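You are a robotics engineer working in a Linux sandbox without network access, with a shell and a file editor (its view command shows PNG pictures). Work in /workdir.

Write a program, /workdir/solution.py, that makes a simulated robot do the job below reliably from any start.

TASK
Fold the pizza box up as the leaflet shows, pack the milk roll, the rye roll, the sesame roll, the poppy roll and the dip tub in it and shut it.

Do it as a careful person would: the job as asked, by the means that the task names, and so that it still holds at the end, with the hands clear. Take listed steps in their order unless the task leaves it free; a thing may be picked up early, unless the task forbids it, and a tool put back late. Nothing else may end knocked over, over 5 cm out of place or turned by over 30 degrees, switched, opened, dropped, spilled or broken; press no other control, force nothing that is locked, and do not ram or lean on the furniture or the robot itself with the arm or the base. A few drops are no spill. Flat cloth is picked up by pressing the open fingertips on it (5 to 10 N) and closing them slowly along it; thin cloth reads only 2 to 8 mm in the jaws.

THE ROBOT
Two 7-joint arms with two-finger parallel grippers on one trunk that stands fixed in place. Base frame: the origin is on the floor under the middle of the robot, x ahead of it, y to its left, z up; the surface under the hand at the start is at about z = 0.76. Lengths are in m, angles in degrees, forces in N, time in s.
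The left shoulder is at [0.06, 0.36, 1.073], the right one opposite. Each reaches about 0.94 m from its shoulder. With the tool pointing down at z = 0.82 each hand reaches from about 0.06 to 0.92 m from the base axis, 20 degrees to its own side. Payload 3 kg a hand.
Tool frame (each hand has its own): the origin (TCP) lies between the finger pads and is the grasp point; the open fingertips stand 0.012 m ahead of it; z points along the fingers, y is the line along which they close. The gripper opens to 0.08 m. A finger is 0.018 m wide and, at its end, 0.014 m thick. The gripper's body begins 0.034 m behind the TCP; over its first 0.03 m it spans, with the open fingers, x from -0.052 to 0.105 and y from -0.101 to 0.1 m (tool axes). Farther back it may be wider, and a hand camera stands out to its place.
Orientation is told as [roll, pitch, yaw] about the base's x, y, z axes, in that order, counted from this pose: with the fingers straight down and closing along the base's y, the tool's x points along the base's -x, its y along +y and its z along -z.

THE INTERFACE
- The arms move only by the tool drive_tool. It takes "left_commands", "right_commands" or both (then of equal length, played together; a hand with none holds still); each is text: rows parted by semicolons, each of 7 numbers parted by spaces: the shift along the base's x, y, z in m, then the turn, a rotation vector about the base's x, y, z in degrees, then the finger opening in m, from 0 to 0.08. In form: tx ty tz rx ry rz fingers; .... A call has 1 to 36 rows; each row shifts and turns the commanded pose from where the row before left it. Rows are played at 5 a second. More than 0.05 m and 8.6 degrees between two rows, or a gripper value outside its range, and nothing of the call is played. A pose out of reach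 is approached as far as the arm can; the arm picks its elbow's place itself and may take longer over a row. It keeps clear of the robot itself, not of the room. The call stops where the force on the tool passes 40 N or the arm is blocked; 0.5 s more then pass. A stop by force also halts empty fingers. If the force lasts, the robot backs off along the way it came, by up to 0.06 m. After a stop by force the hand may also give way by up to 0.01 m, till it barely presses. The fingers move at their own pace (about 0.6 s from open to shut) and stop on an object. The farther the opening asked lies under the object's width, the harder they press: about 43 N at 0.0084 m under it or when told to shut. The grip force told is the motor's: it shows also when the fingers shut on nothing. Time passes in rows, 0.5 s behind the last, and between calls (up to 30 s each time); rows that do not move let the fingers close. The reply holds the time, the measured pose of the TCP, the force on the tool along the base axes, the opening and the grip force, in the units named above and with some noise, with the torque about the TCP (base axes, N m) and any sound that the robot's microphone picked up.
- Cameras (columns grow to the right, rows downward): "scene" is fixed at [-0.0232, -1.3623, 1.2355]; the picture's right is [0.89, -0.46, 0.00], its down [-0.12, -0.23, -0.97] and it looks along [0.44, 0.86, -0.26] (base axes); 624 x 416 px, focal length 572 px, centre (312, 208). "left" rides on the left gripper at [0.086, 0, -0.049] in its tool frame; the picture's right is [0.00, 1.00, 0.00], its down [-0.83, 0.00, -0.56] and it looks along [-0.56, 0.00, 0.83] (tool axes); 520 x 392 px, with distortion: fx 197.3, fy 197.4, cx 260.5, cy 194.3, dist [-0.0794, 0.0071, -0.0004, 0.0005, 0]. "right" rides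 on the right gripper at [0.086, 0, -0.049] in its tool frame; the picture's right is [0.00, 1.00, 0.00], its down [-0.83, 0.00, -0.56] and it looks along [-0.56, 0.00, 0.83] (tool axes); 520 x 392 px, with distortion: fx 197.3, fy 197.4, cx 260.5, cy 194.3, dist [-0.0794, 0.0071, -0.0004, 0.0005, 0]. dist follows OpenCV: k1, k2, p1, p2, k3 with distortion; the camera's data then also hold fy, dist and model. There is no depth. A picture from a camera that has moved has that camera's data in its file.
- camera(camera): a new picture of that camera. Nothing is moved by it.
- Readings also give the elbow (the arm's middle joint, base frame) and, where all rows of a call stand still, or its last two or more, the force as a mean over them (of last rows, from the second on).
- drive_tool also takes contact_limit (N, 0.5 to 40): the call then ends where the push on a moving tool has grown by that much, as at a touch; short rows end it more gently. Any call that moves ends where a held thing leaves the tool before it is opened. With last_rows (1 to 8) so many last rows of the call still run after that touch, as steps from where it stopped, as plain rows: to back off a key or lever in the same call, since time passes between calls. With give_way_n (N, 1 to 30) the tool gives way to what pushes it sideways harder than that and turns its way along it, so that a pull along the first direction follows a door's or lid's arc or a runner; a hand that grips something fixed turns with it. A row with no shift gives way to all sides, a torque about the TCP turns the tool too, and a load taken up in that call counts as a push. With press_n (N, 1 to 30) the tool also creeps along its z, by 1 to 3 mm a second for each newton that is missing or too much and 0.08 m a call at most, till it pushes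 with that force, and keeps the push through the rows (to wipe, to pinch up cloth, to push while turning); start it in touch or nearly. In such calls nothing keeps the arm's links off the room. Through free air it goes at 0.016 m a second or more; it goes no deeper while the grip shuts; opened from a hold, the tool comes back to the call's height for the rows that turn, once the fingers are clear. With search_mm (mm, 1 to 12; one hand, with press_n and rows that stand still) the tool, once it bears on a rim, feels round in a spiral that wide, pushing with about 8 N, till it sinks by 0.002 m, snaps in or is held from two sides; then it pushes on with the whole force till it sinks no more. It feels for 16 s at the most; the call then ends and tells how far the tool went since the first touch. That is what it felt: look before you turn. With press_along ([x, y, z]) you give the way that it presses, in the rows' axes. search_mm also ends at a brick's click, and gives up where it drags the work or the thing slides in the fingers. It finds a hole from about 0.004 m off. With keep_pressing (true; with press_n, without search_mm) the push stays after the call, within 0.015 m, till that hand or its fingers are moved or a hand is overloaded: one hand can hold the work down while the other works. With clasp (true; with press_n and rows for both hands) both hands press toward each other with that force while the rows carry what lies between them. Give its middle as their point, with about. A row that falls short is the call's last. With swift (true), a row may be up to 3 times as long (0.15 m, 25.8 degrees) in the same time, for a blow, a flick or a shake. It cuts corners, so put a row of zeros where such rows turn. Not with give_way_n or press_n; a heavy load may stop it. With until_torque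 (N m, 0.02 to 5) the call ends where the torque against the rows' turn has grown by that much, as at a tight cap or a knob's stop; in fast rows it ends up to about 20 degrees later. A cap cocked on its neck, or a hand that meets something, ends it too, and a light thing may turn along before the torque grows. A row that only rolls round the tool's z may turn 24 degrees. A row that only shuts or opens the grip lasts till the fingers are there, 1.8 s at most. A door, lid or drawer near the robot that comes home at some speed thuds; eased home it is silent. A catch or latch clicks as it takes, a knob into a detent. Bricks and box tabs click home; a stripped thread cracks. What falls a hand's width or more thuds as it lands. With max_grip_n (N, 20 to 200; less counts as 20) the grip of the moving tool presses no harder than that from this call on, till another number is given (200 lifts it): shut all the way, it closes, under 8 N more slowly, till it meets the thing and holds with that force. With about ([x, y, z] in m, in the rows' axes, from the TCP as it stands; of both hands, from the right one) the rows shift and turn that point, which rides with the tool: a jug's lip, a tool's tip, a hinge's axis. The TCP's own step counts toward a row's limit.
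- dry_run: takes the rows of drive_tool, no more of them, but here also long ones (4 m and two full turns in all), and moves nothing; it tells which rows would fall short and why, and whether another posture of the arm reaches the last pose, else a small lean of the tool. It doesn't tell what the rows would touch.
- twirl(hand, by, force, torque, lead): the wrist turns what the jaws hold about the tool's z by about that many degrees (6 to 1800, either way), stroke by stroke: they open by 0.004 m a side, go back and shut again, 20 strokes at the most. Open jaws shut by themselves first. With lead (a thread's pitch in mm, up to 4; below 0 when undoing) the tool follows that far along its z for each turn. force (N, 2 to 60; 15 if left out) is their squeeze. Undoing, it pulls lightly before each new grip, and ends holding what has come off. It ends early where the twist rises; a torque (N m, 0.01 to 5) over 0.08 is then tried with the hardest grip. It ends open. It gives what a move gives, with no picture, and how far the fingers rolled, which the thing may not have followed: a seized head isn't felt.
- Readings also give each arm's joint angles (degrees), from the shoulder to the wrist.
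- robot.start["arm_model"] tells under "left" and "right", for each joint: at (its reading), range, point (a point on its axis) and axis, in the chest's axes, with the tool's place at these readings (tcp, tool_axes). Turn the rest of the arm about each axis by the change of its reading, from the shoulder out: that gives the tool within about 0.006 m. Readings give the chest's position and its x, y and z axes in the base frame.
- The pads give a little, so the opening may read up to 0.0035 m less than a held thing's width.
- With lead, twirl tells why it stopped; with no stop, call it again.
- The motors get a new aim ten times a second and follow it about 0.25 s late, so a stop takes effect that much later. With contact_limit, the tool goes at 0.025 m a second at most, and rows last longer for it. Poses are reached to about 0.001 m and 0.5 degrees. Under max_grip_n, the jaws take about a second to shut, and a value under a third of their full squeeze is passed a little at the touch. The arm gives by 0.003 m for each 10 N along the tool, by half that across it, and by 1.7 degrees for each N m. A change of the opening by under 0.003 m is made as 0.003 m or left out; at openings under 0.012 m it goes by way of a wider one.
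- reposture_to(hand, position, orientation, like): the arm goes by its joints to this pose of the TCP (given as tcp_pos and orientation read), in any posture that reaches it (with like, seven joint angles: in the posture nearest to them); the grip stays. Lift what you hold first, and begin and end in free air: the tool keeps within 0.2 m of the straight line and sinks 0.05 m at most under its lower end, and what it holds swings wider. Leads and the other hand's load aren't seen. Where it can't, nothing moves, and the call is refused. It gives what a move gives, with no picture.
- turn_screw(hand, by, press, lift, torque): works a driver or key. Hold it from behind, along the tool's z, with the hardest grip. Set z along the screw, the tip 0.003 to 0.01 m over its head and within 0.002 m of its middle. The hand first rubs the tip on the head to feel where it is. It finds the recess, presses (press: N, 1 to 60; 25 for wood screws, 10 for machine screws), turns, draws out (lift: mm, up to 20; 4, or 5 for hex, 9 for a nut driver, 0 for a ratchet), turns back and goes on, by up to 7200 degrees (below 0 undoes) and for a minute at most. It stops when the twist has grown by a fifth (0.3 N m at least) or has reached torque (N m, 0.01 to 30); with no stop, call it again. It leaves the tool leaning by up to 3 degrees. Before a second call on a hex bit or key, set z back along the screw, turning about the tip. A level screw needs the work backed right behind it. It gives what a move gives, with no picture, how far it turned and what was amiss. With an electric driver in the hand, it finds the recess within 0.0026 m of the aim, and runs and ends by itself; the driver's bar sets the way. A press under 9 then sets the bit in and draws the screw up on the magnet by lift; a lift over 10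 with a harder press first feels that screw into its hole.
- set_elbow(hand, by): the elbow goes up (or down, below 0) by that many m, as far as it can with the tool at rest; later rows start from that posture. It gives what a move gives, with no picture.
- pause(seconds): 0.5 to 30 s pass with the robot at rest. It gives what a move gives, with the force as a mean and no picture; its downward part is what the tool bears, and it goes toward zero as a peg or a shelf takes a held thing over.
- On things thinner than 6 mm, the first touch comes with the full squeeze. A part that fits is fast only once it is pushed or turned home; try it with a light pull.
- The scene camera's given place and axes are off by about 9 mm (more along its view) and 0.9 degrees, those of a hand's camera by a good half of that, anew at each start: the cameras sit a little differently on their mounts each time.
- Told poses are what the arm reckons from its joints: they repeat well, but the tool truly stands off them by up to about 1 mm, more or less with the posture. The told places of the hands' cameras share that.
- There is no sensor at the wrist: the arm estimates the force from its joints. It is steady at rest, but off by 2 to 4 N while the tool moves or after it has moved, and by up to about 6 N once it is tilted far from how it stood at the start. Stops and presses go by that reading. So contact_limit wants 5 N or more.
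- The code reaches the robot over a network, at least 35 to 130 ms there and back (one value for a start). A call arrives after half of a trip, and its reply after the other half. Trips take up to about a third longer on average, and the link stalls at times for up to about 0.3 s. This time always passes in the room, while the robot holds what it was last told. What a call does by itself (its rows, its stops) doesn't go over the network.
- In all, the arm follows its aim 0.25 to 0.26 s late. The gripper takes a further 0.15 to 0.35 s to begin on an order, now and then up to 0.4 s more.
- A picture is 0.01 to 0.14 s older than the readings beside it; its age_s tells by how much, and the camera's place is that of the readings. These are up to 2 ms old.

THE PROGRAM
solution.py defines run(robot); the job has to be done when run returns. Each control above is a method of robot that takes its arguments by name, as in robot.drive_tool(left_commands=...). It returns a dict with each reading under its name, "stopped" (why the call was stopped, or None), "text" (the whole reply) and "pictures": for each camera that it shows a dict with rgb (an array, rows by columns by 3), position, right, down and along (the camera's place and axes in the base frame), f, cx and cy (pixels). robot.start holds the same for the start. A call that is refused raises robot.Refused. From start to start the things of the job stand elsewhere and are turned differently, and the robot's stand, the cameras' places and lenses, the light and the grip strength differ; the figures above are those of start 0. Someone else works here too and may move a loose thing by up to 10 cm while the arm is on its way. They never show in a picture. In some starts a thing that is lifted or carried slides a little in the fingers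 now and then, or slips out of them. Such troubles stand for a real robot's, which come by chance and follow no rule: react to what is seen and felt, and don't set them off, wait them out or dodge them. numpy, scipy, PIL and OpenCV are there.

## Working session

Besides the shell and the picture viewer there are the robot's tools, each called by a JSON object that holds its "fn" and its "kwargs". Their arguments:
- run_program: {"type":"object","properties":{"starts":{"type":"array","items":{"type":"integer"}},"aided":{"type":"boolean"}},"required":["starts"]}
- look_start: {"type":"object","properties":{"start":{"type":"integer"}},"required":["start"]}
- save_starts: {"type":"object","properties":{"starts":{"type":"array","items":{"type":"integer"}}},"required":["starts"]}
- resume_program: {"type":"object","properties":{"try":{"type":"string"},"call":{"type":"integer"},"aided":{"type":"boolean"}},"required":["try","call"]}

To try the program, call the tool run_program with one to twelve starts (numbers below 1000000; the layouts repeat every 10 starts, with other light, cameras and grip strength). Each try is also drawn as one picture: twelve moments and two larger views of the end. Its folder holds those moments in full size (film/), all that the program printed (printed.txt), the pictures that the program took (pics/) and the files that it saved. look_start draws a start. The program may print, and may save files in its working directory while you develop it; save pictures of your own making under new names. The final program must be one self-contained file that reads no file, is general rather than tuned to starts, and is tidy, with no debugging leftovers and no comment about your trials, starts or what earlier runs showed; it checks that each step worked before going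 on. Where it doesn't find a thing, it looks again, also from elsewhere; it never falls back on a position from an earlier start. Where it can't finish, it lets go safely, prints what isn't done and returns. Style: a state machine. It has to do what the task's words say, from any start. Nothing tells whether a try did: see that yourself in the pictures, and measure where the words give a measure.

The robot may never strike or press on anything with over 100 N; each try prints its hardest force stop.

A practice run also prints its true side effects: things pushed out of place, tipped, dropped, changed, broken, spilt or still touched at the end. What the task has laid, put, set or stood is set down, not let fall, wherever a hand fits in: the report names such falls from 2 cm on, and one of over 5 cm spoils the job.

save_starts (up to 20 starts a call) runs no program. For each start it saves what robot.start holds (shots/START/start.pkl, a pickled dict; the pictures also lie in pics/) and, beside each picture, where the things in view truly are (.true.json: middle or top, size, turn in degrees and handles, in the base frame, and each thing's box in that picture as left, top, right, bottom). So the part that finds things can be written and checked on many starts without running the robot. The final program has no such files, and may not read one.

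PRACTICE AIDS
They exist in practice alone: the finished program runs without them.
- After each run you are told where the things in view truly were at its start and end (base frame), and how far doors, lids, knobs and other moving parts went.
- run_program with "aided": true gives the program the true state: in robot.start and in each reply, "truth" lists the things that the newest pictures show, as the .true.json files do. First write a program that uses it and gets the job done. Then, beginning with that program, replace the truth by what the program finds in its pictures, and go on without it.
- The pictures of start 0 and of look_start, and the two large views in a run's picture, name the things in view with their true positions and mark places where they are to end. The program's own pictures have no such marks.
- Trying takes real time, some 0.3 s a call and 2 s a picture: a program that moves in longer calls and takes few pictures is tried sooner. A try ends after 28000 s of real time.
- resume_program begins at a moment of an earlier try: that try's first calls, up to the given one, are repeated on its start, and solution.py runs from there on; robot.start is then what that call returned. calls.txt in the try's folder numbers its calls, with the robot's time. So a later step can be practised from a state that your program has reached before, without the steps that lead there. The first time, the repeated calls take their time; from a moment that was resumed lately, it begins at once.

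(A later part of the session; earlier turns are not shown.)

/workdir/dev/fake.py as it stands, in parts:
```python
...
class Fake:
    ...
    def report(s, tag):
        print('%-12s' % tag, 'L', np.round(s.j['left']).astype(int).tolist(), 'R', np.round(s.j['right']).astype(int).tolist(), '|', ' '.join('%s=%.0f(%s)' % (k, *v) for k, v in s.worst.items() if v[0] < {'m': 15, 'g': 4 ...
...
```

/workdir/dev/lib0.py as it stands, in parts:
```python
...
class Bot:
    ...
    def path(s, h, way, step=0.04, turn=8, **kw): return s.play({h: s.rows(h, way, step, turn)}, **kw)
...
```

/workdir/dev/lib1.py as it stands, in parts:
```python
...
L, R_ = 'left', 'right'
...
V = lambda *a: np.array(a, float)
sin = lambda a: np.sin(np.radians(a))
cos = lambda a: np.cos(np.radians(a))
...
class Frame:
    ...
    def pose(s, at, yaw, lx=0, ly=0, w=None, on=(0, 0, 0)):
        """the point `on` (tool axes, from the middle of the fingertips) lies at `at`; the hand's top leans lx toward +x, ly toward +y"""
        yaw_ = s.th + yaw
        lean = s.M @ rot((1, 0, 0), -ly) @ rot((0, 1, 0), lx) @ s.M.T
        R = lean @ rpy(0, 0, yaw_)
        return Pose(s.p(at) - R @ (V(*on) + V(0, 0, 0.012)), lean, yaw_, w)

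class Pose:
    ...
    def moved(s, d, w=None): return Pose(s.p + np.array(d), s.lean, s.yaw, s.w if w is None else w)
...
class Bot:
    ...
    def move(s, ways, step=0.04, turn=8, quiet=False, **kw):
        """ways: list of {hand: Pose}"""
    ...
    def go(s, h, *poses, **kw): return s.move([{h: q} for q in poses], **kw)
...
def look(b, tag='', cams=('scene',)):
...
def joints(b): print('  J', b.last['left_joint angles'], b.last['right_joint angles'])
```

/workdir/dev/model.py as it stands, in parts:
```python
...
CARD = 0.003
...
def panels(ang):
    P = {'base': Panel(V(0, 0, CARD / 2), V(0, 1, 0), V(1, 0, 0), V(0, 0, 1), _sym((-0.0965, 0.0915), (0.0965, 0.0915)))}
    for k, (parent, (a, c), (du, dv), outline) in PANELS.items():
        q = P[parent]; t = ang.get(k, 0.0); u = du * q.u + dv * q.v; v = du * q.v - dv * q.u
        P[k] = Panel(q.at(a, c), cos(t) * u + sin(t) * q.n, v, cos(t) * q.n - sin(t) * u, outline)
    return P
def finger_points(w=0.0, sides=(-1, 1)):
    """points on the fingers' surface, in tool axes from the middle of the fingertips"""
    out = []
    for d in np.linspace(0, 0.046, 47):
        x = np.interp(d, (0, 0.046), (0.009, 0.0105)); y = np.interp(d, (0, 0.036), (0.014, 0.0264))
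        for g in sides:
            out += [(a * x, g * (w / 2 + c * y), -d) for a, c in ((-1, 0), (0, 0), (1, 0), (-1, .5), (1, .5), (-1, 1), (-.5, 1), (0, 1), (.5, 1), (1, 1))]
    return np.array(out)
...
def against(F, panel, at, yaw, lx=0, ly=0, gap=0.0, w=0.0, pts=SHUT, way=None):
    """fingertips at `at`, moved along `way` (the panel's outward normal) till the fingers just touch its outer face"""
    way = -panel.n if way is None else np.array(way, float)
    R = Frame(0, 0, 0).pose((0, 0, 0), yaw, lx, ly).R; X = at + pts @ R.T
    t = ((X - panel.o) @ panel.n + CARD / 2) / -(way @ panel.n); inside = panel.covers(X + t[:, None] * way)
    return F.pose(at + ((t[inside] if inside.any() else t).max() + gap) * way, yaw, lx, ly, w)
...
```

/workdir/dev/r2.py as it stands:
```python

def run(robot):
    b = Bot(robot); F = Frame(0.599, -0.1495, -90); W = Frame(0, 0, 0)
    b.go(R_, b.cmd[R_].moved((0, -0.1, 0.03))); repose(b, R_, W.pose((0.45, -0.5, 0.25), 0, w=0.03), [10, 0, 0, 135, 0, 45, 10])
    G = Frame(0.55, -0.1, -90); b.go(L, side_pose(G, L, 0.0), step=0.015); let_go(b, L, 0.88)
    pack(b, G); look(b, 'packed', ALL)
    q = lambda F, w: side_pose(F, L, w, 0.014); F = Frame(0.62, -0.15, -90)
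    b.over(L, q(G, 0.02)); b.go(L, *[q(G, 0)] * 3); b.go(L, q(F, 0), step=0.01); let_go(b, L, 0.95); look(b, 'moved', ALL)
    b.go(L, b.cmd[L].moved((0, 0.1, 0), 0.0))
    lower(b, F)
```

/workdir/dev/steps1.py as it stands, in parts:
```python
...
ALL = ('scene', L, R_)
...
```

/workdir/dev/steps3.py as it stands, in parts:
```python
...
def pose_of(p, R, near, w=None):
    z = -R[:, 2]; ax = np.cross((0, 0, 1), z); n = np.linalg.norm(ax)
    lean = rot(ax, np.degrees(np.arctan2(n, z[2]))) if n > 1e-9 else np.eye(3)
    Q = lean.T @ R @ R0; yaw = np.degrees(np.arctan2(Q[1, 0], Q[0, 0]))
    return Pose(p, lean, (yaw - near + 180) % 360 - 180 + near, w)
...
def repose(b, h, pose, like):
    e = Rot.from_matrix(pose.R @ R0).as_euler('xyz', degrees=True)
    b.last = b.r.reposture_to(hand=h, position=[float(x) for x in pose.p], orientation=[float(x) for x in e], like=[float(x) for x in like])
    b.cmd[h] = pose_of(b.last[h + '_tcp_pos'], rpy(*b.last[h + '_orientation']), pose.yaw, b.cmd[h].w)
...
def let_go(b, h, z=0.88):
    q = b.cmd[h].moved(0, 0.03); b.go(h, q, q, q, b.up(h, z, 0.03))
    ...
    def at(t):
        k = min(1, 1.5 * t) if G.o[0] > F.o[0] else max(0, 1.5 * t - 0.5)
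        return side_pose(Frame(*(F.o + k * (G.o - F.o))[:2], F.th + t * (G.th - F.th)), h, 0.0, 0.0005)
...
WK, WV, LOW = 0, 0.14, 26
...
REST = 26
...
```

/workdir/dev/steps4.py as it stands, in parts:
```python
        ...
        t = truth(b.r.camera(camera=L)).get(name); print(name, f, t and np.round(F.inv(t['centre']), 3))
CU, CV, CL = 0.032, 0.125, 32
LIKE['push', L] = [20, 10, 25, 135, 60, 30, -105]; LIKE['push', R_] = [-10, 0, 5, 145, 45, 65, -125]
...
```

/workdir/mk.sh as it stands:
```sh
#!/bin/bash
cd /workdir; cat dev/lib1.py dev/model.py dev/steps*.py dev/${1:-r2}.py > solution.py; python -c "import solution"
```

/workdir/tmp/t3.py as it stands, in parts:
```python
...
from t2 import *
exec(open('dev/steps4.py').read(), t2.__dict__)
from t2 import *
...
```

View /workdir/tmp/v.png

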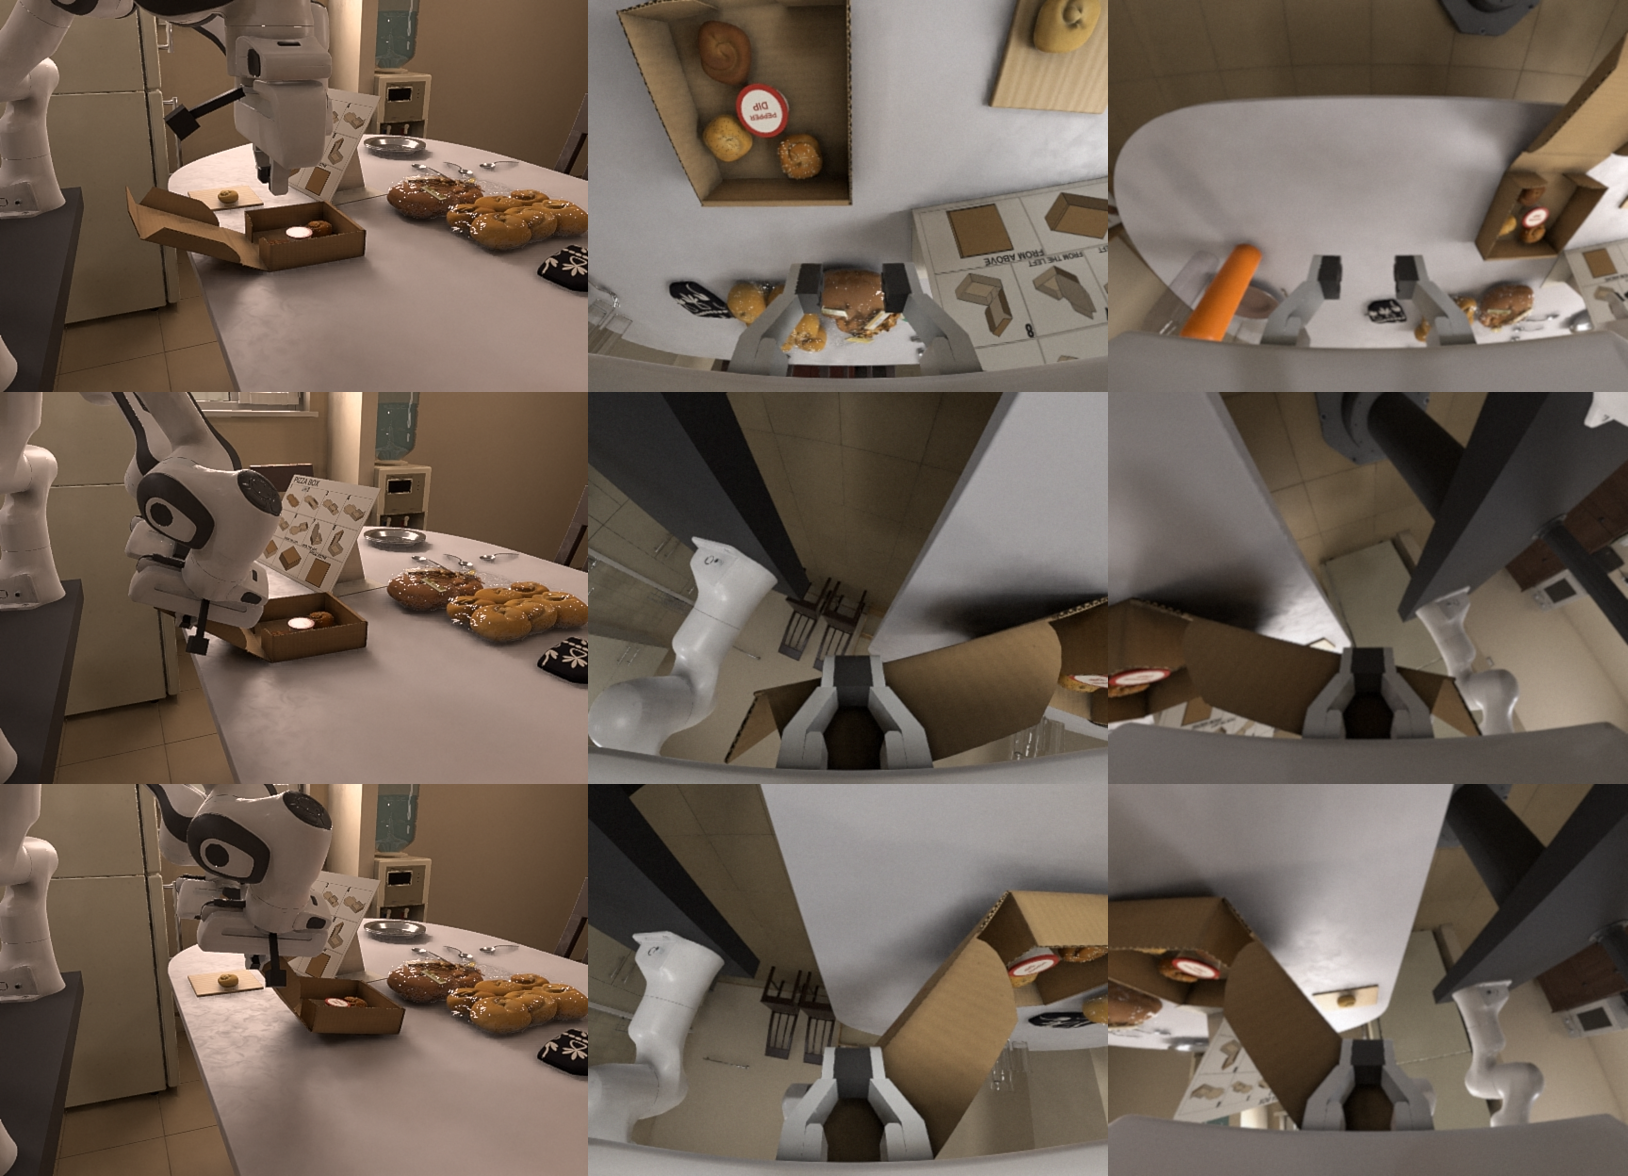

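```bash
cd /workdir; cat dev/old_steps3.txt; echo; cat dev/kin.py; cat dev/fake.py; cat tmp/t2.py | head -80; cat dev/tl.py
```

```text
LID = -0.1495
def grip_side(b, F, y=-0.03):
    q = lambda w: F.pose((HX, y, 0.022), 90, w=w)
    b.over(R_, q(0.03)); b.go(R_, q(0.0), q(0.0), q(0.0)); print('grip', b.last['right_gripper_width'])
def carry(b, F, G, y=-0.03):
    def at(t):
        k = min(1, 1.5 * t) if G.o[0] > F.o[0] else max(0, 1.5 * t - 0.5)
        return Frame(*(F.o + k * (G.o - F.o))[:2], F.th + t * (G.th - F.th)).pose((HX, y, 0.0225), 90, w=0.0)
    b.go(R_, *[at(t) for t in np.linspace(0, 1, 25)]); joints(b)
    q = b.cmd[R_].moved(0, 0.03); b.go(R_, q, q, q, b.up(R_, 0.88, 0.03))
    return look(b, 'carried', ALL)
def hold_lid(b, F, h):
    s = 1 if h == R_ else -1
    b.hold(h, F.pose((s * 0.05, LID - 0.058, 0.003), 180 if h == R_ else 0, w=0.08))
def wing(b, F, h, top=168):
    s = 1 if h == R_ else -1; name = ('left' if s > 0 else 'right') + ' lid wing'; yaw = 180 if h == R_ else 0
    def at(a, v, gap=0.0):
        p = panels({name: a})[name]; sv = np.sign(p.outline[:, 1].sum()); k = np.interp(a, (50, 80), (15, 0))
        lean = np.interp(a, (130, 170), (28, 22))
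        if a < 90: return beside(F, p, 0.045, sv * v, (s, 0, 0), 0.010, yaw - s * k, lx=s * lean, ly=-lean * sin(k), gap=gap)
        return against(F, p, p.at(0.036, sv * v), yaw, lx=s * lean, gap=gap)
    b.go(h, b.up(h, 0.92)); b.tidy(h, F.pose((s * 0.15, -0.3, 0.15), yaw, w=0.0)); b.over(h, at(0, 0.15, 0.012)); joints(b)
    b.go(h, at(0, 0.15, 0.002), *[at(a, 0.15) for a in np.linspace(0, 80, 14)], step=0.005); look(b, 'wing 80', ('scene', h))
    b.go(h, at(45, 0.15, 0.004), at(45, 0.09, 0.004))
    b.go(h, *[at(a, 0.09) for a in np.linspace(45, top, 22)]); look(b, 'wing top', ('scene', h)); joints(b)
    b.press(h, 20); look(b, 'wing pressed', ('scene', h))
    b.go(h, *[at(a, 0.09) for a in np.linspace(top, 80, 10)], quiet=True); look(b, 'wing rel', ('scene', h))
    b.go(h, b.up(h, 0.9), F.pose((s * 0.15, -0.22, 0.15), yaw)); joints(b)
def flap(b, F, top=95):
    def at(a, gap=0.0):
        p = panels({'lid flap': a})['lid flap']; x = -0.04 * np.sign(p.v[0])
        return against(F, p, p.at(0.034, x), -90, ly=-45, gap=gap)
    b.go(L, b.up(L, 0.92)); b.tidy(L, F.pose((-0.12, -0.38, 0.15), -90, w=0.0)); b.over(L, at(0).moved(F.M @ V(0, -0.025, 0))); joints(b); b.go(L, at(0, 0.002), step=0.01)
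    b.go(L, *[at(a) for a in np.linspace(0, top, 18)]); look(b, 'flap top', ALL)
    b.go(L, *[at(a) for a in np.linspace(top, 30, 8)]); b.go(L, b.cmd[L].moved(F.M @ V(0, -0.02, 0)))
    return look(b, 'flap rel', ALL)
def raise_lid(b, F, fl):
    def at(a, gap=0.0):
        p = panels({'back wall': a, 'lid': 0.15 * a})['lid']; x = -0.04 * np.sign(p.v[0]); lean = np.interp(a, (30, 80), (45, 25))
        return against(F, p, p.at(0.168, x), -90, ly=-lean, gap=gap)
    b.over(L, at(0).moved(F.M @ V(0, -0.06, 0))); b.go(L, at(0, 0.004), step=0.01); joints(b)
    for a0, a1 in ((0, 30), (30, 60), (60, 90)):
        b.go(L, *[at(a) for a in np.linspace(a0, a1, 8)]); look(b, 'lid %d' % a1, ALL); joints(b)
    b.go(L, *[at(a) for a in np.linspace(90, 25, 12)]); b.go(L, b.cmd[L].moved(F.M @ V(0, -0.05, 0)), b.up(L, 1.05).moved(F.M @ V(0, -0.05, 0)))
    return look(b, 'lid rel', ALL)

"""Offline arm model: forward/inverse kinematics and a rough clearance measure."""
import numpy as np
from scipy.spatial.transform import Rotation as Rot
DH = [(0, .333, 0), (0, 0, -90), (0, .316, 90), (.0825, 0, 90), (-.0825, .384, -90), (0, 0, 90), (.088, 0, 90)]
LO = np.array([-164, -99, -164, 6, -164, -33, -209.]); HI = np.array([164, 99, 164, 174, 164, 179, 119.])
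def frames(h, j):
    s = 1 if h == 'right' else -1
    q = np.radians([s * j[0], j[1], s * j[2], -j[3], s * j[4], 180 - j[5], s * j[6] + 45])
    T = np.eye(4); T[:3, 3] = (0.06, -0.36 * s, 0.74); out = []
    for (a, d, al), t in zip(DH, q):
        ca, sa = np.cos(np.radians(al)), np.sin(np.radians(al)); c, n = np.cos(t), np.sin(t)
        T = T @ np.array([[c, -n, 0, a], [n * ca, c * ca, -sa, -d * sa], [n * sa, c * sa, ca, d * ca], [0, 0, 0, 1]]); out.append(T)
    E = np.eye(4); E[:3, :3] = Rot.from_euler('z', 135, degrees=True).as_matrix(); E[2, 3] = 0.207
    out.append(T @ E); return out
def jac(h, Fs):
    s = 1 if h == 'right' else -1; sg = [s, 1, s, -1, s, -1, s]; p = Fs[7][:3, 3]
    return np.array([np.r_[np.cross(F[:3, 2], p - F[:3, 3]), F[:3, 2]] * g for F, g in zip(Fs[:7], sg)]).T
HOME = np.array([10, -10, 5, 125, 2, 65, 15.])
def ik(h, p, R, j, it=60, bias=0.05):
    j = np.array(j, float)
    for k in range(it):
        Fs = frames(h, j); T = Fs[7]
        e = np.r_[p - T[:3, 3], Rot.from_matrix(R @ T[:3, :3].T).as_rotvec()]
        if np.linalg.norm(e) < 1e-4 and k > 5: break
        J = jac(h, Fs); Ji = J.T @ np.linalg.inv(J @ J.T + 1e-4 * np.eye(6))
        d = Ji @ e + (np.eye(7) - Ji @ J) @ (np.radians(HOME - j) * [1, 1, 1, 1, 1, 1, 0]) * bias * (k < 5)
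        d *= min(1, 0.2 / max(1e-9, np.abs(d).max())); j = np.clip(j + np.degrees(d), LO, HI)
    return j, np.linalg.norm(e[:3]), np.degrees(np.linalg.norm(e[3:]))
def track(h, p, R, j):
    T = frames(h, j)[7]; p0, R0 = T[:3, 3], T[:3, :3]; rv = Rot.from_matrix(R @ R0.T).as_rotvec()
    n = int(max(np.linalg.norm(p - p0) / 0.03, np.linalg.norm(rv) / 0.12)) + 1
    for i in range(1, n + 1): j, a, b = ik(h, p0 + (p - p0) * i / n, Rot.from_rotvec(rv * i / n).as_matrix() @ R0, j, it=8 if i < n else 40)
    return j, a, b
def spheres(h, j, w=0.08):
    Fs = frames(h, j); P = [F[:3, 3] for F in Fs]; out = []
    def seg(a, b, r, n, nm):
        for t in np.linspace(0, 1, n): out.append((a + (b - a) * t, r, nm))
    s = 1 if h == 'right' else -1
    seg(np.array([0.06, -0.36 * s, 0.78]), P[0], 0.075, 7, 'base'); seg(P[1] - Fs[1][:3, 2] * .06, P[1] + Fs[1][:3, 2] * .06, .06, 3, 'shoulder')
    seg(P[1], P[2], .06, 7, 'upper'); seg(P[3] - Fs[3][:3, 2] * .06, P[3] + Fs[3][:3, 2] * .06, .06, 3, 'elbow')
    a = P[4] - Fs[4][:3, 2] * .384
    seg(a, P[4] - Fs[4][:3, 2] * .22, .06, 4, 'fore'); seg(P[4] - Fs[4][:3, 2] * .2 + Fs[4][:3, 1] * .07, P[4] + Fs[4][:3, 1] * .08, .04, 5, 'fore2')
    seg(P[4] - Fs[4][:3, 1] * .01, P[4] + Fs[4][:3, 1] * .07, .058, 3, 'wrist'); seg(P[6] - Fs[6][:3, 2] * .05, P[6] + Fs[6][:3, 2] * .08, .047, 5, 'link7')
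    T = Fs[7]; t = lambda *v: T[:3, 3] + T[:3, :3] @ np.array(v)
    for z in (-.058, -.08): seg(t(0, -.078, z), t(0, .078, z), .026, 7, 'hand')
    seg(t(.03, 0, -.1), t(.09, 0, -.062), .014, 4, 'stalk'); seg(t(.09, -.01, -.065), t(.09, .01, -.065), .022, 2, 'cam'); out.append((t(-.038, 0, -.08), .02, 'box'))
    for g in (-1, 1): seg(t(0, g * (w / 2 + .007), .003), t(0, g * (w / 2 + .012), -.03), .011, 3, 'finger')
    return np.array([o[0] for o in out]), np.array([o[1] for o in out]), [o[2] for o in out]
def gap(A, B):
    D = np.linalg.norm(A[0][:, None] - B[0][None], axis=2) - A[1][:, None] - B[1][None]
    i, k = np.unravel_index(D.argmin(), D.shape); return D[i, k], A[2][i], B[2][k]
def selfgap(A):
    a = [i for i, n in enumerate(A[2]) if n in ('base', 'shoulder')]; b = [i for i, n in enumerate(A[2]) if n in ('fore2', 'wrist', 'link7', 'hand', 'stalk', 'cam', 'box')]
    sub = lambda I: (A[0][I], A[1][I], [A[2][i] for i in I]); return gap(sub(a), sub(b))
def check(tag, poses, J=None):
    """poses: {hand: [(p, R, w), ...]} tracked in turn from HOME"""
    S = {}; txt = tag; J = dict(J or {})
    for h, ps in poses.items():
        j = J.get(h, HOME)
        for p, R, w in ps: j, a, b = track(h, np.array(p), R, j)
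        J[h] = j; S[h] = spheres(h, j, w)
        txt += ' | %s %s' % (h[0], np.round(j).astype(int).tolist()) + (' MISS %.0fmm %.0fdeg' % (a * 1000, b) if a > .001 or b > .5 else '')
        g = selfgap(S[h])
        if g[0] < .05: txt += ' SELF %.0f %s %s' % (g[0] * 1000, g[1], g[2])
    if len(S) == 2: g = gap(S['left'], S['right']); txt += ' | gap %.0f %s %s' % (g[0] * 1000, g[1], g[2])
    print(txt); return J
def best(h, p, R, w=0.0, other=None, n=40, seed=0, top=2):
    rng = np.random.default_rng(seed); res = []
    for k in range(n):
        j0 = HOME + rng.normal(size=7) * [50, 40, 60, 30, 70, 40, 70]
        j, a, b = ik(h, np.array(p), R, np.clip(j0, LO, HI), it=80, bias=0)
        if a > .0005 or b > .3: continue
        S = spheres(h, j, w); m = np.min(np.minimum(j - LO, HI - j)); g = selfgap(S)[0]
        if other is not None: g = min(g, gap(S, other)[0])
        arm = [i for i, nm in enumerate(S[2]) if nm in ('elbow', 'fore', 'fore2', 'wrist')]
        low = np.min(S[0][arm, 2] - S[1][arm]) - 0.76
        res.append((min(m, 25) + min(g, .06) * 500 + min(low, .08) * 300 - 0.03 * np.abs(j - HOME)[:6].sum(), np.round(j).astype(int).tolist(), int(m), int(g * 1000), int(low * 1000)))
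    return sorted(res, reverse=True)[:top]
"""Kinematic stand-in for the robot: min-norm IK, reports joint margins and clearances."""
import numpy as np, pickle
from scipy.spatial.transform import Rotation as Rot
import kin
R0 = np.diag([-1.0, 1.0, -1.0])
class Fake:
    class Refused(Exception): pass
    def __init__(s, edge, j=None, bias=0.0):
        s.edge = edge; s.j = j or {'left': np.array([9.6, -17.9, 8.9, 125.2, 2.9, 72.4, 17.3]), 'right': np.array([2.0, -7.1, 3.3, 129.8, 0.5, 57.3, 4.9])}
        s.j = {h: np.array(v, float) for h, v in s.j.items()}
        s.w = {'left': 0.08, 'right': 0.08}; s.t = 0; s.bias = bias; s.cmd = {h: kin.frames(h, s.j[h])[7].copy() for h in s.j}; s.reset(); s.start = s.reply()
    def reset(s): s.worst = {}
    def note(s, k, v, what=''):
        if k not in s.worst or v < s.worst[k][0]: s.worst[k] = (v, what)
    def report(s, tag):
        print('%-12s' % tag, 'L', np.round(s.j['left']).astype(int).tolist(), 'R', np.round(s.j['right']).astype(int).tolist(), '|', ' '.join('%s=%.0f(%s)' % (k, *v) for k, v in s.worst.items() if v[0] < {'m': 15, 'g': 40, 'e': -1.5, 't': 25}[k[0]])); s.reset()
    def reply(s, text=''):
        r = {'stopped': None, 'text': text, 'time_s': s.t}
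        for h in s.j:
            Fs = kin.frames(h, s.j[h]); T = Fs[7]
            r.update({h + '_tcp_pos': T[:3, 3].copy(), h + '_orientation': Rot.from_matrix(T[:3, :3] @ R0).as_euler('xyz', degrees=True), h + '_contact_force': [0, 0, 0], h + '_ft_torque': [0, 0, 0], h + '_gripper_width': max(s.w[h], 0.0027), h + '_finger_force': 0, h + '_joint angles': np.round(s.j[h], 1).tolist(), h + '_elbow': Fs[3][:3, 3]})
        return r
    def survey(s, hands):
        S = {h: kin.spheres(h, s.j[h], s.w[h]) for h in s.j}
        g = kin.gap(S['left'], S['right']); s.note('gap', g[0] * 1000, g[1] + '/' + g[2])
        for h in hands:
            m = np.minimum(s.j[h] - kin.LO, kin.HI - s.j[h]); m[3] = min(kin.HI[3] - s.j[h][3], s.j[h][3] - 27 + 10); s.note('m' + h[0], m.min(), 'j%d' % (m.argmin() + 1))
            g = kin.selfgap(S[h]); s.note('gself' + h[0], g[0] * 1000, g[2])
            C, r, n = S[h]; keep = np.array([k not in ('base', 'shoulder', 'finger') for k in n]); arm = np.array([k not in ('base', 'shoulder', 'finger', 'hand', 'cam', 'box', 'stalk') for k in n])
            d = np.hypot((s.edge - C[:, 0]).clip(0), (C[:, 2] - 0.76).clip(0)) - r + 0.022 * ~arm; d[~keep] = 9; s.note('table' + h[0], d.min() * 1000, n[d.argmin()])
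            d = np.hypot((C[:, 0] - 0.18).clip(0), (C[:, 2] - 0.74).clip(0)) - r; d[~keep] = 9; s.note('tplate' + h[0], d.min() * 1000, n[d.argmin()])
    def drive_tool(s, left_commands=None, right_commands=None, **kw):
        rows = {h: np.array([[float(x) for x in r.split()] for r in c.split(';')]) for h, c in (('left', left_commands), ('right', right_commands)) if c}
        for i in range(len(next(iter(rows.values())))):
            for h, R in rows.items():
                r = R[i]; assert np.linalg.norm(r[:3]) <= 0.05 and np.linalg.norm(r[3:6]) <= 8.6 and 0 <= r[6] <= 0.08, r
                T = s.cmd[h]; T[:3, 3] += r[:3]; T[:3, :3] = Rot.from_rotvec(r[3:6], degrees=True).as_matrix() @ T[:3, :3]; s.w[h] = r[6]
                s.j[h], a, b = kin.ik(h, T[:3, 3], T[:3, :3], s.j[h], it=25, bias=s.bias); s.note('err' + h[0], -max(a * 1000, b))
            s.t += 0.2; s.survey(rows)
        s.t += 0.6; return s.reply()
    def pause(s, seconds): s.t += seconds; return s.reply()
    def reposture_to(s, hand, position, orientation, like=None):
        R = Rot.from_euler('xyz', orientation, degrees=True).as_matrix() @ R0
        s.j[hand], a, b = kin.ik(hand, np.array(position), R, np.clip(like, kin.LO, kin.HI), it=100, bias=0); s.note('err' + hand[0], -max(a * 1000, b))
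        s.cmd[hand] = kin.frames(hand, s.j[hand])[7].copy(); s.t += 3; return s.reply()
    def set_elbow(s, hand, by):
        T = s.cmd[hand]; z = lambda j: kin.frames(hand, j)[3][2, 3]; goal = z(s.j[hand]) + by
        for _ in range(200):
            j = s.j[hand]; n = np.linalg.svd(kin.jac(hand, kin.frames(hand, j)))[2][-1]
            c = min((kin.ik(hand, T[:3, 3], T[:3, :3], j + g * n, it=8, bias=0)[0] for g in (-1, 1)), key=lambda q: abs(z(q) - goal))
            if abs(z(c) - goal) >= abs(z(j) - goal): break
            s.j[hand] = c
        s.t += 2; return s.reply()
import sys; sys.path.insert(0,'dev')
import fake, kin, numpy as np
src=''.join(open('dev/'+f).read() for f in ('lib1.py','model.py','steps1.py','steps2.py','steps3.py'))
exec(src)
LAY={0:(.4,-.255),2:(.35,-.22),4:(.4,-.32),5:(.5,-.247),6:(.35,-.187),7:(.4,-.151),9:(.5,-.15)}
def score(h, poses, seeds=60):
    """best start postures for a path"""
    rng=np.random.default_rng(0); res=[]
    for k in range(seeds):
        j0=kin.HOME+rng.normal(size=7)*[50,40,60,30,80,40,80]
        j,a,b=kin.ik(h,poses[0].p,poses[0].R,np.clip(j0,kin.LO,kin.HI),it=60,bias=0)
        if a>5e-4 or b>.3: continue
        js=[j]; m=99; g=1
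        for q in poses:
            j,a,b=kin.ik(h,q.p,q.R,j,it=20,bias=0); js.append(j)
            mm=np.minimum(j-kin.LO,kin.HI-j); m=min(m,mm.min()) if a<1e-3 and b<.5 else -1
            if m<0: break
        if m>0:
            S=[kin.spheres(h,j) for j in js[::3]]; g=min(kin.selfgap(s)[0] for s in S)
            low=min(min(c[2]-r for c,r,n in zip(*s) if n in ('elbow','fore','fore2','wrist','link7') ) for s in S)
            res.append((round(min(m,25)+min(g,.05)*400+min(low-.76,0.05)*100-0.02*np.abs(js[0]-kin.HOME)[:6].sum(),1),int(m),int(g*1000),round(low,2),np.round(js[0]).astype(int).tolist(),np.round(js[-1]).astype(int).tolist()))
    return sorted(res,reverse=True)[:2]
if __name__=='__main__':
  for WK in (0,20,40):
    for k in (6,7,4,5):
        edge,y=LAY[k]; F=Frame(edge+0.245,y,-90)
        P=[wing_pose(F,L,0,0,0,0,0.05)]+[wing_pose(F,L,a,0,0) for a in np.linspace(0,92,10)]+[wing_pose(F,L,a,0,0) for a in np.linspace(92,46,5)]+[wing_pose(F,L,46,0,a) for a in np.linspace(0,112,12)]
        print(WK,k,'L',*score(L,P,30)[:1])
        P=[wing_pose(F,R_,46,0,0,0,0.05)]+[wing_pose(F,R_,46,0,a) for a in np.linspace(0,112,12)]
        print(WK,k,'R',*score(R_,P,30)[:1])
def cloud(F, ang, names=None):
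    out=[]
    for k,p in panels(ang).items():
        if names and not any(n in k for n in names): continue
        o=p.outline; lo,hi=o.min(0),o.max(0)
        g=np.array([(u,v) for u in np.linspace(lo[0],hi[0],8) for v in np.linspace(lo[1],hi[1],8)]); X=p.o+g[:,:1]*p.u+g[:,1:]*p.v
        X=np.vstack([X[p.covers(X)],p.o+o[:,:1]*p.u+o[:,1:]*p.v]); out.append(F.o+X@F.M.T)
    return np.vstack(out)
def armgap(h,j,X,skip=('finger',),w=0.0):
    C,r,n=kin.spheres(h,j,w); d=np.linalg.norm(C[:,None]-X[None],axis=2).min(1)-r; d[[k in skip for k in n]]=9
    return round(d.min()*1000),n[d.argmin()]
import pickle, numpy as np, cv2
def load(f): return pickle.load(open(f,'rb'))
def project(P, X):
    X = np.asarray(X, float); d = X - np.asarray(P['position'])
    z = d @ np.asarray(P['along']); x = d @ np.asarray(P['right']) / z; y = d @ np.asarray(P['down']) / z
    if 'dist' in P and P['dist'] is not None:
        k1, k2, p1, p2, k3 = P['dist']; r2 = x*x + y*y
        g = 1 + r2*(k1 + r2*(k2 + r2*k3))
        x, y = x*g + 2*p1*x*y + p2*(r2 + 2*x*x), y*g + p1*(r2 + 2*y*y) + 2*p2*x*y
    return np.stack([P['f']*x + P['cx'], P.get('fy', P['f'])*y + P['cy']], -1)
def rect(P, o, ex, ey, nx, ny):
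    i, j = np.meshgrid(np.arange(nx), np.arange(ny))
    uv = project(P, o + i[..., None]*ex + j[..., None]*ey).astype(np.float32)
    return cv2.remap(P['rgb'][..., ::-1].copy(), uv[..., 0], uv[..., 1], cv2.INTER_CUBIC)
```

```bash
cd /workdir
cp dev/steps4.py dev/old_steps4.txt
python - <<'E'
s=open('dev/steps4.py').read()
s=s[:s.index('CU, CV, CL')]
s+='''def wing_hand(F, h, e, p, q, w, c):
    """hand's back at angle e over the flat wing; the point c outside the upper finger's pad lies p outside and q above the wing's hinge"""
    P = panels({'back wall': REST}); g = P[('left' if h == R_ else 'right') + ' lid wing']; t = P['lid'].u
    back, side = cos(e) * g.u + sin(e) * g.n, cos(e) * g.n - sin(e) * g.u
    tip = g.at(p, WV * np.sign(g.v @ t), q) - side * (w / 2 + c)
    return pose_of(F.p(tip + 0.012 * back), F.M @ np.stack([t, np.cross(-back, t), -back], 1), 0, w)
def pliers(b, F, a0=56):
    both = lambda *a: {h: wing_hand(F, h, *a) for h in (L, R_)}; W = 0.036
    edge = lambda a, gap=0.0: both(70, 0.045 * cos(a) + 0.0015 + gap, 0.045 * sin(a) - 0.011, W, 0.014)
    face = lambda a, e: both(e, 0.034 * cos(a) + 0.0015, 0.034 * sin(a), W, 0.014)
    jaws = lambda p, w, low=0.002: both(0, p, w - low, w, 0.0)
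    b.move([both(70, 0.06, 0.06, W, 0.014), edge(a0, 0.012)]); joints(b)
    b.move([edge(a) for a in np.linspace(a0, 90, 7)] + [face(96, 70), face(102, 70)]); look(b, 'pushed', ALL)
    b.move([face(102, e) for e in np.linspace(70, 0, 11)]); look(b, 'turned', ALL); joints(b)
    b.move([jaws(-0.011, W, 0.012), jaws(-0.016, W, 0.008), jaws(-0.018, 0.03, 0.005), jaws(-0.021, 0.024), jaws(-0.023, 0.02), jaws(-0.026, 0.016), jaws(-0.028, 0.016)]); look(b, 'half', ALL)
    b.move([jaws(-0.028, 0.0)] * 3); look(b, 'shut %.4f %.4f' % (b.last['left_gripper_width'], b.last['right_gripper_width']), ALL)
    b.move([jaws(-0.028, 0.016), jaws(-0.028, 0.016), jaws(-0.024, 0.024), jaws(-0.018, 0.03), jaws(-0.01, W, 0.004), jaws(0.0, W, 0.006), jaws(0.02, W, 0.006)]); look(b, 'open', ALL)
    b.move([both(30, 0.06, 0.06, W, 0.0), both(70, 0.08, 0.12, W, 0.0)])
def close(b, F, f0):
    W = 0.06
    def push(back, lid, v, lean, gap=0.0):
        p = panels({'back wall': back, 'lid': lid})['lid']; fore = 0.009 if back + lid + lean < 180 else -0.009
        return F.pose(p.at(v, 0, -CARD / 2 - gap), 90, ly=-lean, w=W, on=(-fore, 0, 0))
    def lift(back, gap=0.0):
        p = panels({'back wall': back})['lid']
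        return against(F, p, p.at(0.168), 90, ly=-45, gap=gap, w=W, pts=finger_points(W))
    stop = lambda y, z: F.pose((0, y, z), -90, ly=35, w=0.04, on=(-0.009, 0, 0))
    b.move([{L: stop(0.13, 0.14), R_: lift(REST).moved(F.M @ V(0, -0.07, 0.05))}, {L: stop(0.11, 0.048), R_: lift(REST).moved(F.M @ V(0, -0.06, -0.01))}]); joints(b)
    b.move([{L: stop(0.098, 0.048), R_: lift(REST, 0.008)}], step=0.01); look(b, 'ready', ALL)
    b.go(R_, *[lift(a) for a in np.linspace(REST, 60, 8)]); look(b, 'b60', ALL)
    b.go(R_, *[lift(a) for a in np.linspace(60, 88, 7)]); look(b, 'b88', ALL)
    b.go(R_, push(88, 0, 0.06, 45), step=0.015); look(b, 'slid', ALL)
    lean = lambda a: np.interp(a, (0, 70), (45, 5))
    for a0, a1 in ((0, 25), (25, 45), (45, 60)):
        b.go(R_, *[push(91, a, 0.06, lean(a)) for a in np.linspace(a0, a1, 7)]); look(b, 'lid %d' % a1, ALL)
    joints(b)
'''
open('dev/steps4.py','w').write(s)
open('dev/r2.py','w').write('''
def run(robot):
    b = Bot(robot); F = Frame(0.599, -0.1495, -90); W = Frame(0, 0, 0)
    b.cmd[R_] = pose_of(b.cmd[R_].p, b.cmd[R_].R, 0, b.cmd[R_].w)
    let_go(b, L, 0.98); b.go(L, b.cmd[L].moved((-0.1, 0.1, 0))); repose(b, L, wing_hand(F, L, 70, 0.08, 0.12, 0.036, 0), [20, -10, 20, 145, 60, 47, -40])
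    pliers(b, F)
''')
E
./mk.sh; cat tmp/t4.py; tail -8 runs/040_start7/printed.txt
```

```text
import t2
from t2 import *
for edge,y in ((.35,-.26),(.35,-.15),(.4,-.15),(.5,-.26),(.5,-.15)):
    r=fake.Fake(edge); b=Bot(r); print('---',edge,y)
    t2.joints=lambda b: None
    F=Frame(min(edge+0.265,0.66),y,-90)
    b.move([{L:F.pose((-0.25,0,0.2),0,w=0.0),R_:side_pose(F,R_,0.03,0.12)}]); r.reset()
    import io,contextlib
    log=[]
    def lk(b,tag='',cams=()):
        o=io.StringIO()
        with contextlib.redirect_stdout(o): r.report(tag)
        if not o.getvalue().strip().endswith('|'): print(o.getvalue().strip())
    t2.look=lk
    lid_steps(b,F,edge,y); r.report('end')
  J [26.2, 6.5, 15.7, 140.0, 59.1, 45.9, 2.2] [-17.3, 50.9, 34.0, 90.2, -21.9, 72.6, 23.7]
grip 0.0026
  J [34.8, 50.8, 0.9, 83.2, -1.1, 45.6, 36.1] [-29.3, 27.7, -2.4, 150.2, 58.5, 92.1, -62.7]
at wing t343 (0.5988, -0.1498, -90.0) tilt 0 rs=90 iw=92 fw=90 wt=87 lf=50 rbe=89 lfe=90 ls=90 bw=26 lbe=86 FL [-1  1  2] FR [-3  3 -2]
wing top t353 (0.5993, -0.1496, -89.8) tilt 0 llw=109 rs=90 lf=50 iw=92 fw=90 wt=87 rbe=89 rlw=56 lbe=86 FL [-1  0  0] FR [-2 -2  1]
wing rel t358 (0.5990, -0.1492, -90.0) tilt 0 rs=90 llw=56 iw=92 fw=90 wt=87 rbe=89 lf=50 ls=90 bw=25 lbe=86 rlw=56 FL [0 0 0] FR [-1  3 -2]
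  J [34.9, 50.8, 0.9, 83.2, -1.2, 45.7, 36.2] [-10.2, -8.6, 9.0, 156.1, 36.5, 64.5, -19.8]
end t358 (0.5991, -0.1493, -90.0) tilt 0 rs=90 llw=56 iw=92 fw=90 wt=87 rbe=89 lf=50 ls=90 rfe=90 FL [0 0 0] FR [-1  3 -2]
```

```bash
cd /workdir; cat > tmp/ft.py <<'E'
import sys, glob, io, contextlib; sys.path.insert(0,'dev')
import fake, kin, numpy as np
exec(''.join(open(f).read() for f in ['dev/lib1.py','dev/model.py']+sorted(glob.glob('dev/steps*.py'))))
QUIET=False
def look(b,tag='',cams=()):
    o=io.StringIO()
    with contextlib.redirect_stdout(o): b.r.report(tag)
    if not (QUIET and o.getvalue().strip().endswith('|')): print(o.getvalue().strip())
def joints(b): pass
E
cat > tmp/t5.py <<'E'
exec(open('tmp/ft.py').read())
r=fake.Fake(0.4,j={'left':[34.9, 50.8, 0.9, 83.2, -1.2, 45.7, 36.2],'right':[-10.2, -8.6, 9.0, 156.1, 36.5, 64.5, -19.8]}); b=Bot(r)
F = Frame(0.599, -0.1495, -90)
let_go(b, L, 0.98); b.go(L, b.cmd[L].moved((-0.1, 0.1, 0))); repose(b, L, wing_hand(F, L, 70, 0.08, 0.12, 0.036, 0), [20, -10, 20, 145, 60, 47, -40]); look(b,'re')
pliers(b,F); look(b,'end')
G=Frame(0.55,-0.15,0)
b.move([{L:G.pose((0,0.15,0.25),-90,w=0.0),R_:G.pose((0,-0.4,0.25),90,w=0.0)}]); look(b,'pre')
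close(b,G,50)
E
python tmp/t5.py
```

```text
re           L [14, -1, 21, 138, 37, 59, 15] R [-10, -9, 9, 156, 36, 64, -20] |
pushed       L [21, 13, 26, 137, 42, 42, 16] R [-7, -7, 15, 159, 31, 55, -12] | mr=14(j4)
turned       L [3, 34, 31, 145, 120, 73, -69] R [-22, 26, 3, 155, 71, 88, -65] | mr=14(j4)
half         L [5, 35, 33, 143, 122, 71, -68] R [-20, 25, 6, 157, 75, 87, -65] |
shut 0.0027 0.0027 L [5, 36, 32, 143, 122, 71, -69] R [-20, 26, 5, 156, 75, 87, -66] |
open         L [0, 31, 31, 148, 117, 74, -67] R [-24, 24, 1, 154, 67, 90, -63] |
end          L [3, -1, 31, 138, 38, 59, 15] R [-14, -13, 8, 149, 20, 72, -13] |
pre          L [6, 15, 32, 109, -9, 59, -47] R [-18, -1, -3, 127, 0, 54, -111] |
ready        L [-4, 44, 42, 120, 24, 9, -88] R [-24, 25, 0, 122, 46, 64, -147] |
b60          L [-4, 44, 42, 120, 24, 9, -88] R [-19, 8, 3, 130, 48, 66, -135] |
b88          L [-4, 44, 42, 120, 24, 9, -88] R [-12, 1, 10, 134, 53, 61, -126] |
slid         L [-4, 44, 42, 120, 24, 9, -88] R [-11, 16, 11, 134, 60, 51, -138] |
lid 25       L [-4, 44, 42, 120, 24, 9, -88] R [-3, 13, 12, 136, 50, 38, -123] |
lid 45       L [-4, 44, 42, 120, 24, 9, -88] R [4, 14, 10, 136, 35, 30, -107] |
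lid 60       L [-4, 44, 42, 120, 24, 9, -88] R [11, 15, 5, 136, 20, 27, -91] |
```

{"fn": "resume_program", "kwargs": {"try": "040", "call": 248, "aided": true}}

```text
refused: try: one of 031_start7, 032_start7, 033_start7, 034_start7, 035_start7, 036_start7, 037_start7, 038_start7, 039_start7, 040_start7, 041_start7, 042_start7
```

{"fn": "resume_program", "kwargs": {"try": "040_start7", "call": 248, "aided": true}}

```text
start 7: the program ran to its end; ended at 385 s after 25 calls; force stops 0; side effects: none; picture: runs/043_start7/film.png
truly, at the start (base frame, m): pizza box middle [0.586, -0.151, 0.761], turned -171.0 degrees; milk roll middle [0.487, 0.222, 0.782], turned -90.0 degrees; pizza box inside top [0.586, -0.153, 0.763], turned -171.0 degrees; rye roll middle [0.487, 0.138, 0.781], turned -65.0 degrees; sesame roll middle [0.573, 0.222, 0.781], turned -40.0 degrees; poppy roll middle [0.573, 0.138, 0.781], turned -15.0 degrees; dip tub middle [0.667, 0.129, 0.773], turned -85.0 degrees; pizza box right side middle [0.47, -0.171, 0.761], turned to 0.0 degrees (shut 90.0, open 0.0); pizza box right back ear middle [0.49, -0.291, 0.761], turned to 0.0 degrees (shut 90.0, open 0.0); pizza box back wall middle [0.606, -0.273, 0.761], turned to -0.0 degrees (shut 90.0, open 0.0); bread board middle [0.53, 0.18, 0.764], turned -90.0 degrees; pizza box right front ear middle [0.45, -0.05, 0.761], turned to -0.0 degrees (shut 90.0, open 0.0); pizza box front wall middle [0.566, -0.03, 0.761], turned to -0.0 degrees (shut 90.0, open 0.0); pizza box left side middle [0.703, -0.132, 0.761], turned to 0.0 degrees (shut 90.0, open 0.0); pizza box wall top middle [0.561, 0.0, 0.761], turned to -0.0 degrees (shut 90.0, open 0.0); pizza box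 left back ear middle [0.723, -0.253, 0.761], turned to 0.0 degrees (shut 90.0, open 0.0)
truly, at the end (base frame, m): pizza box middle [0.598, -0.148, 0.761], turned 90.0 degrees; milk roll middle [0.487, 0.222, 0.782], turned -90.0 degrees; rye roll middle [0.487, 0.138, 0.781], turned -65.0 degrees; sesame roll middle [0.573, 0.222, 0.781], turned -40.0 degrees; poppy roll middle [0.573, 0.138, 0.781], turned -15.0 degrees; dip tub middle [0.667, 0.129, 0.773], turned -85.0 degrees; pizza box right lid wing middle [0.376, -0.063, 0.844], turned to 93.4 degrees (shut 90.0, open 0.0); pizza box left lid wing middle [0.377, -0.234, 0.844], turned to 93.9 degrees (shut 90.0, open 0.0); pizza box lid flap middle [0.282, -0.149, 0.884], turned to 49.8 degrees (shut 90.0, open 0.0); pizza box lid middle [0.371, -0.148, 0.824], turned to -1.3 degrees (shut 90.0, open 0.0); pizza box left back ear middle [0.503, -0.21, 0.788], turned to 86.1 degrees (shut 90.0, open 0.0); pizza box right back ear middle [0.504, -0.086, 0.788], turned to 88.4 degrees (shut 90.0, open 0.0); bread board middle [0.53, 0.18, 0.764], turned -90.0 degrees; pizza box back wall middle [0.477, -0.148, 0.773], turned to 26.3 degrees (shut 90.0, open 0.0); pizza box right side middle [0.598, -0.056, 0.788], turned to 90.1 degrees (shut 90.0, open 0.0); pizza box left side middle [0.598, -0.239, 0.788], turned to 90.3 degrees (shut 90.0, open 0.0)
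truly, parts that move: pizza box right side turns from 90 (shut) to 0 (open) degrees: 0 at the start, 0 to 90.1 on the way, 90.1 at the end; pizza box right back ear turns from 90 (shut) to 0 (open) degrees: 0 at the start, 0 to 88.8 on the way, 88.4 at the end; pizza box back wall turns from 90 (shut) to 0 (open) degrees: -0 at the start, -0 to 26.3 on the way, 26.3 at the end; pizza box right front ear turns from 90 (shut) to 0 (open) degrees: -0 at the start, -0 to 89.6 on the way, 89.6 at the end; pizza box front wall turns from 90 (shut) to 0 (open) degrees: -0 at the start, -0 to 89.5 on the way, 89.5 at the end; pizza box left side turns from 90 (shut) to 0 (open) degrees: 0 at the start, 0 to 90.3 on the way, 90.3 at the end; pizza box wall top turns from 90 (shut) to 0 (open) degrees: -0 at the start, -0 to 87.4 on the way, 87.4 at the end; pizza box left back ear turns from 90 (shut) to 0 (open) degrees: 0 at the start, 0 to 86.5 on the way, 86.1 at the end
  J [32.6, 8.9, 10.2, 142.0, 46.4, 44.7, 9.2] [-10.5, -6.3, 10.6, 159.6, 26.0, 55.6, -15.8]
pushed t370 (0.5999, -0.1487, -90.0) tilt 0 llw=97 rlw=96 lf=50 lbe=86 rbe=89 bw=25 ls=90 rs=90 FL [-1  4  1] FR [-1 -3 -1]
turned t375 (0.5999, -0.1495, -89.9) tilt 0 llw=98 rlw=97 lid=-2 lf=50 lbe=86 rbe=89 bw=25 ls=90 rs=90 iw=92 wt=87 FL [0 6 2] FR [-2  1 -1]
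  J [18.5, 30.4, 17.3, 146.2, 123.1, 80.6, -65.2] [-22.0, 26.2, 2.6, 155.3, 70.8, 88.7, -65.0]
half t377 (0.5994, -0.1478, -90.1) tilt 0 llw=150 rlw=154 lf=50 bw=26 lbe=86 rbe=88 ls=90 rs=90 iw=92 wt=87 fw=90 FL [1 9 1] FR [-2 -3 -1]
shut 0.0056 0.0052 t379 (0.5990, -0.1473, -90.0) tilt 0 llw=172 rlw=172 lid=2 lf=50 lbe=86 rbe=88 ls=90 rs=90 iw=92 wt=87 FL [1 6 3] FR [-4  1  0]
open t381 (0.5979, -0.1477, -90.0) tilt 0 rlw=93 llw=94 lf=50 lbe=86 rbe=88 ls=90 rs=90 wt=87 iw=92 bw=26 FL [2 0 1] FR [-2  7 -3]
```

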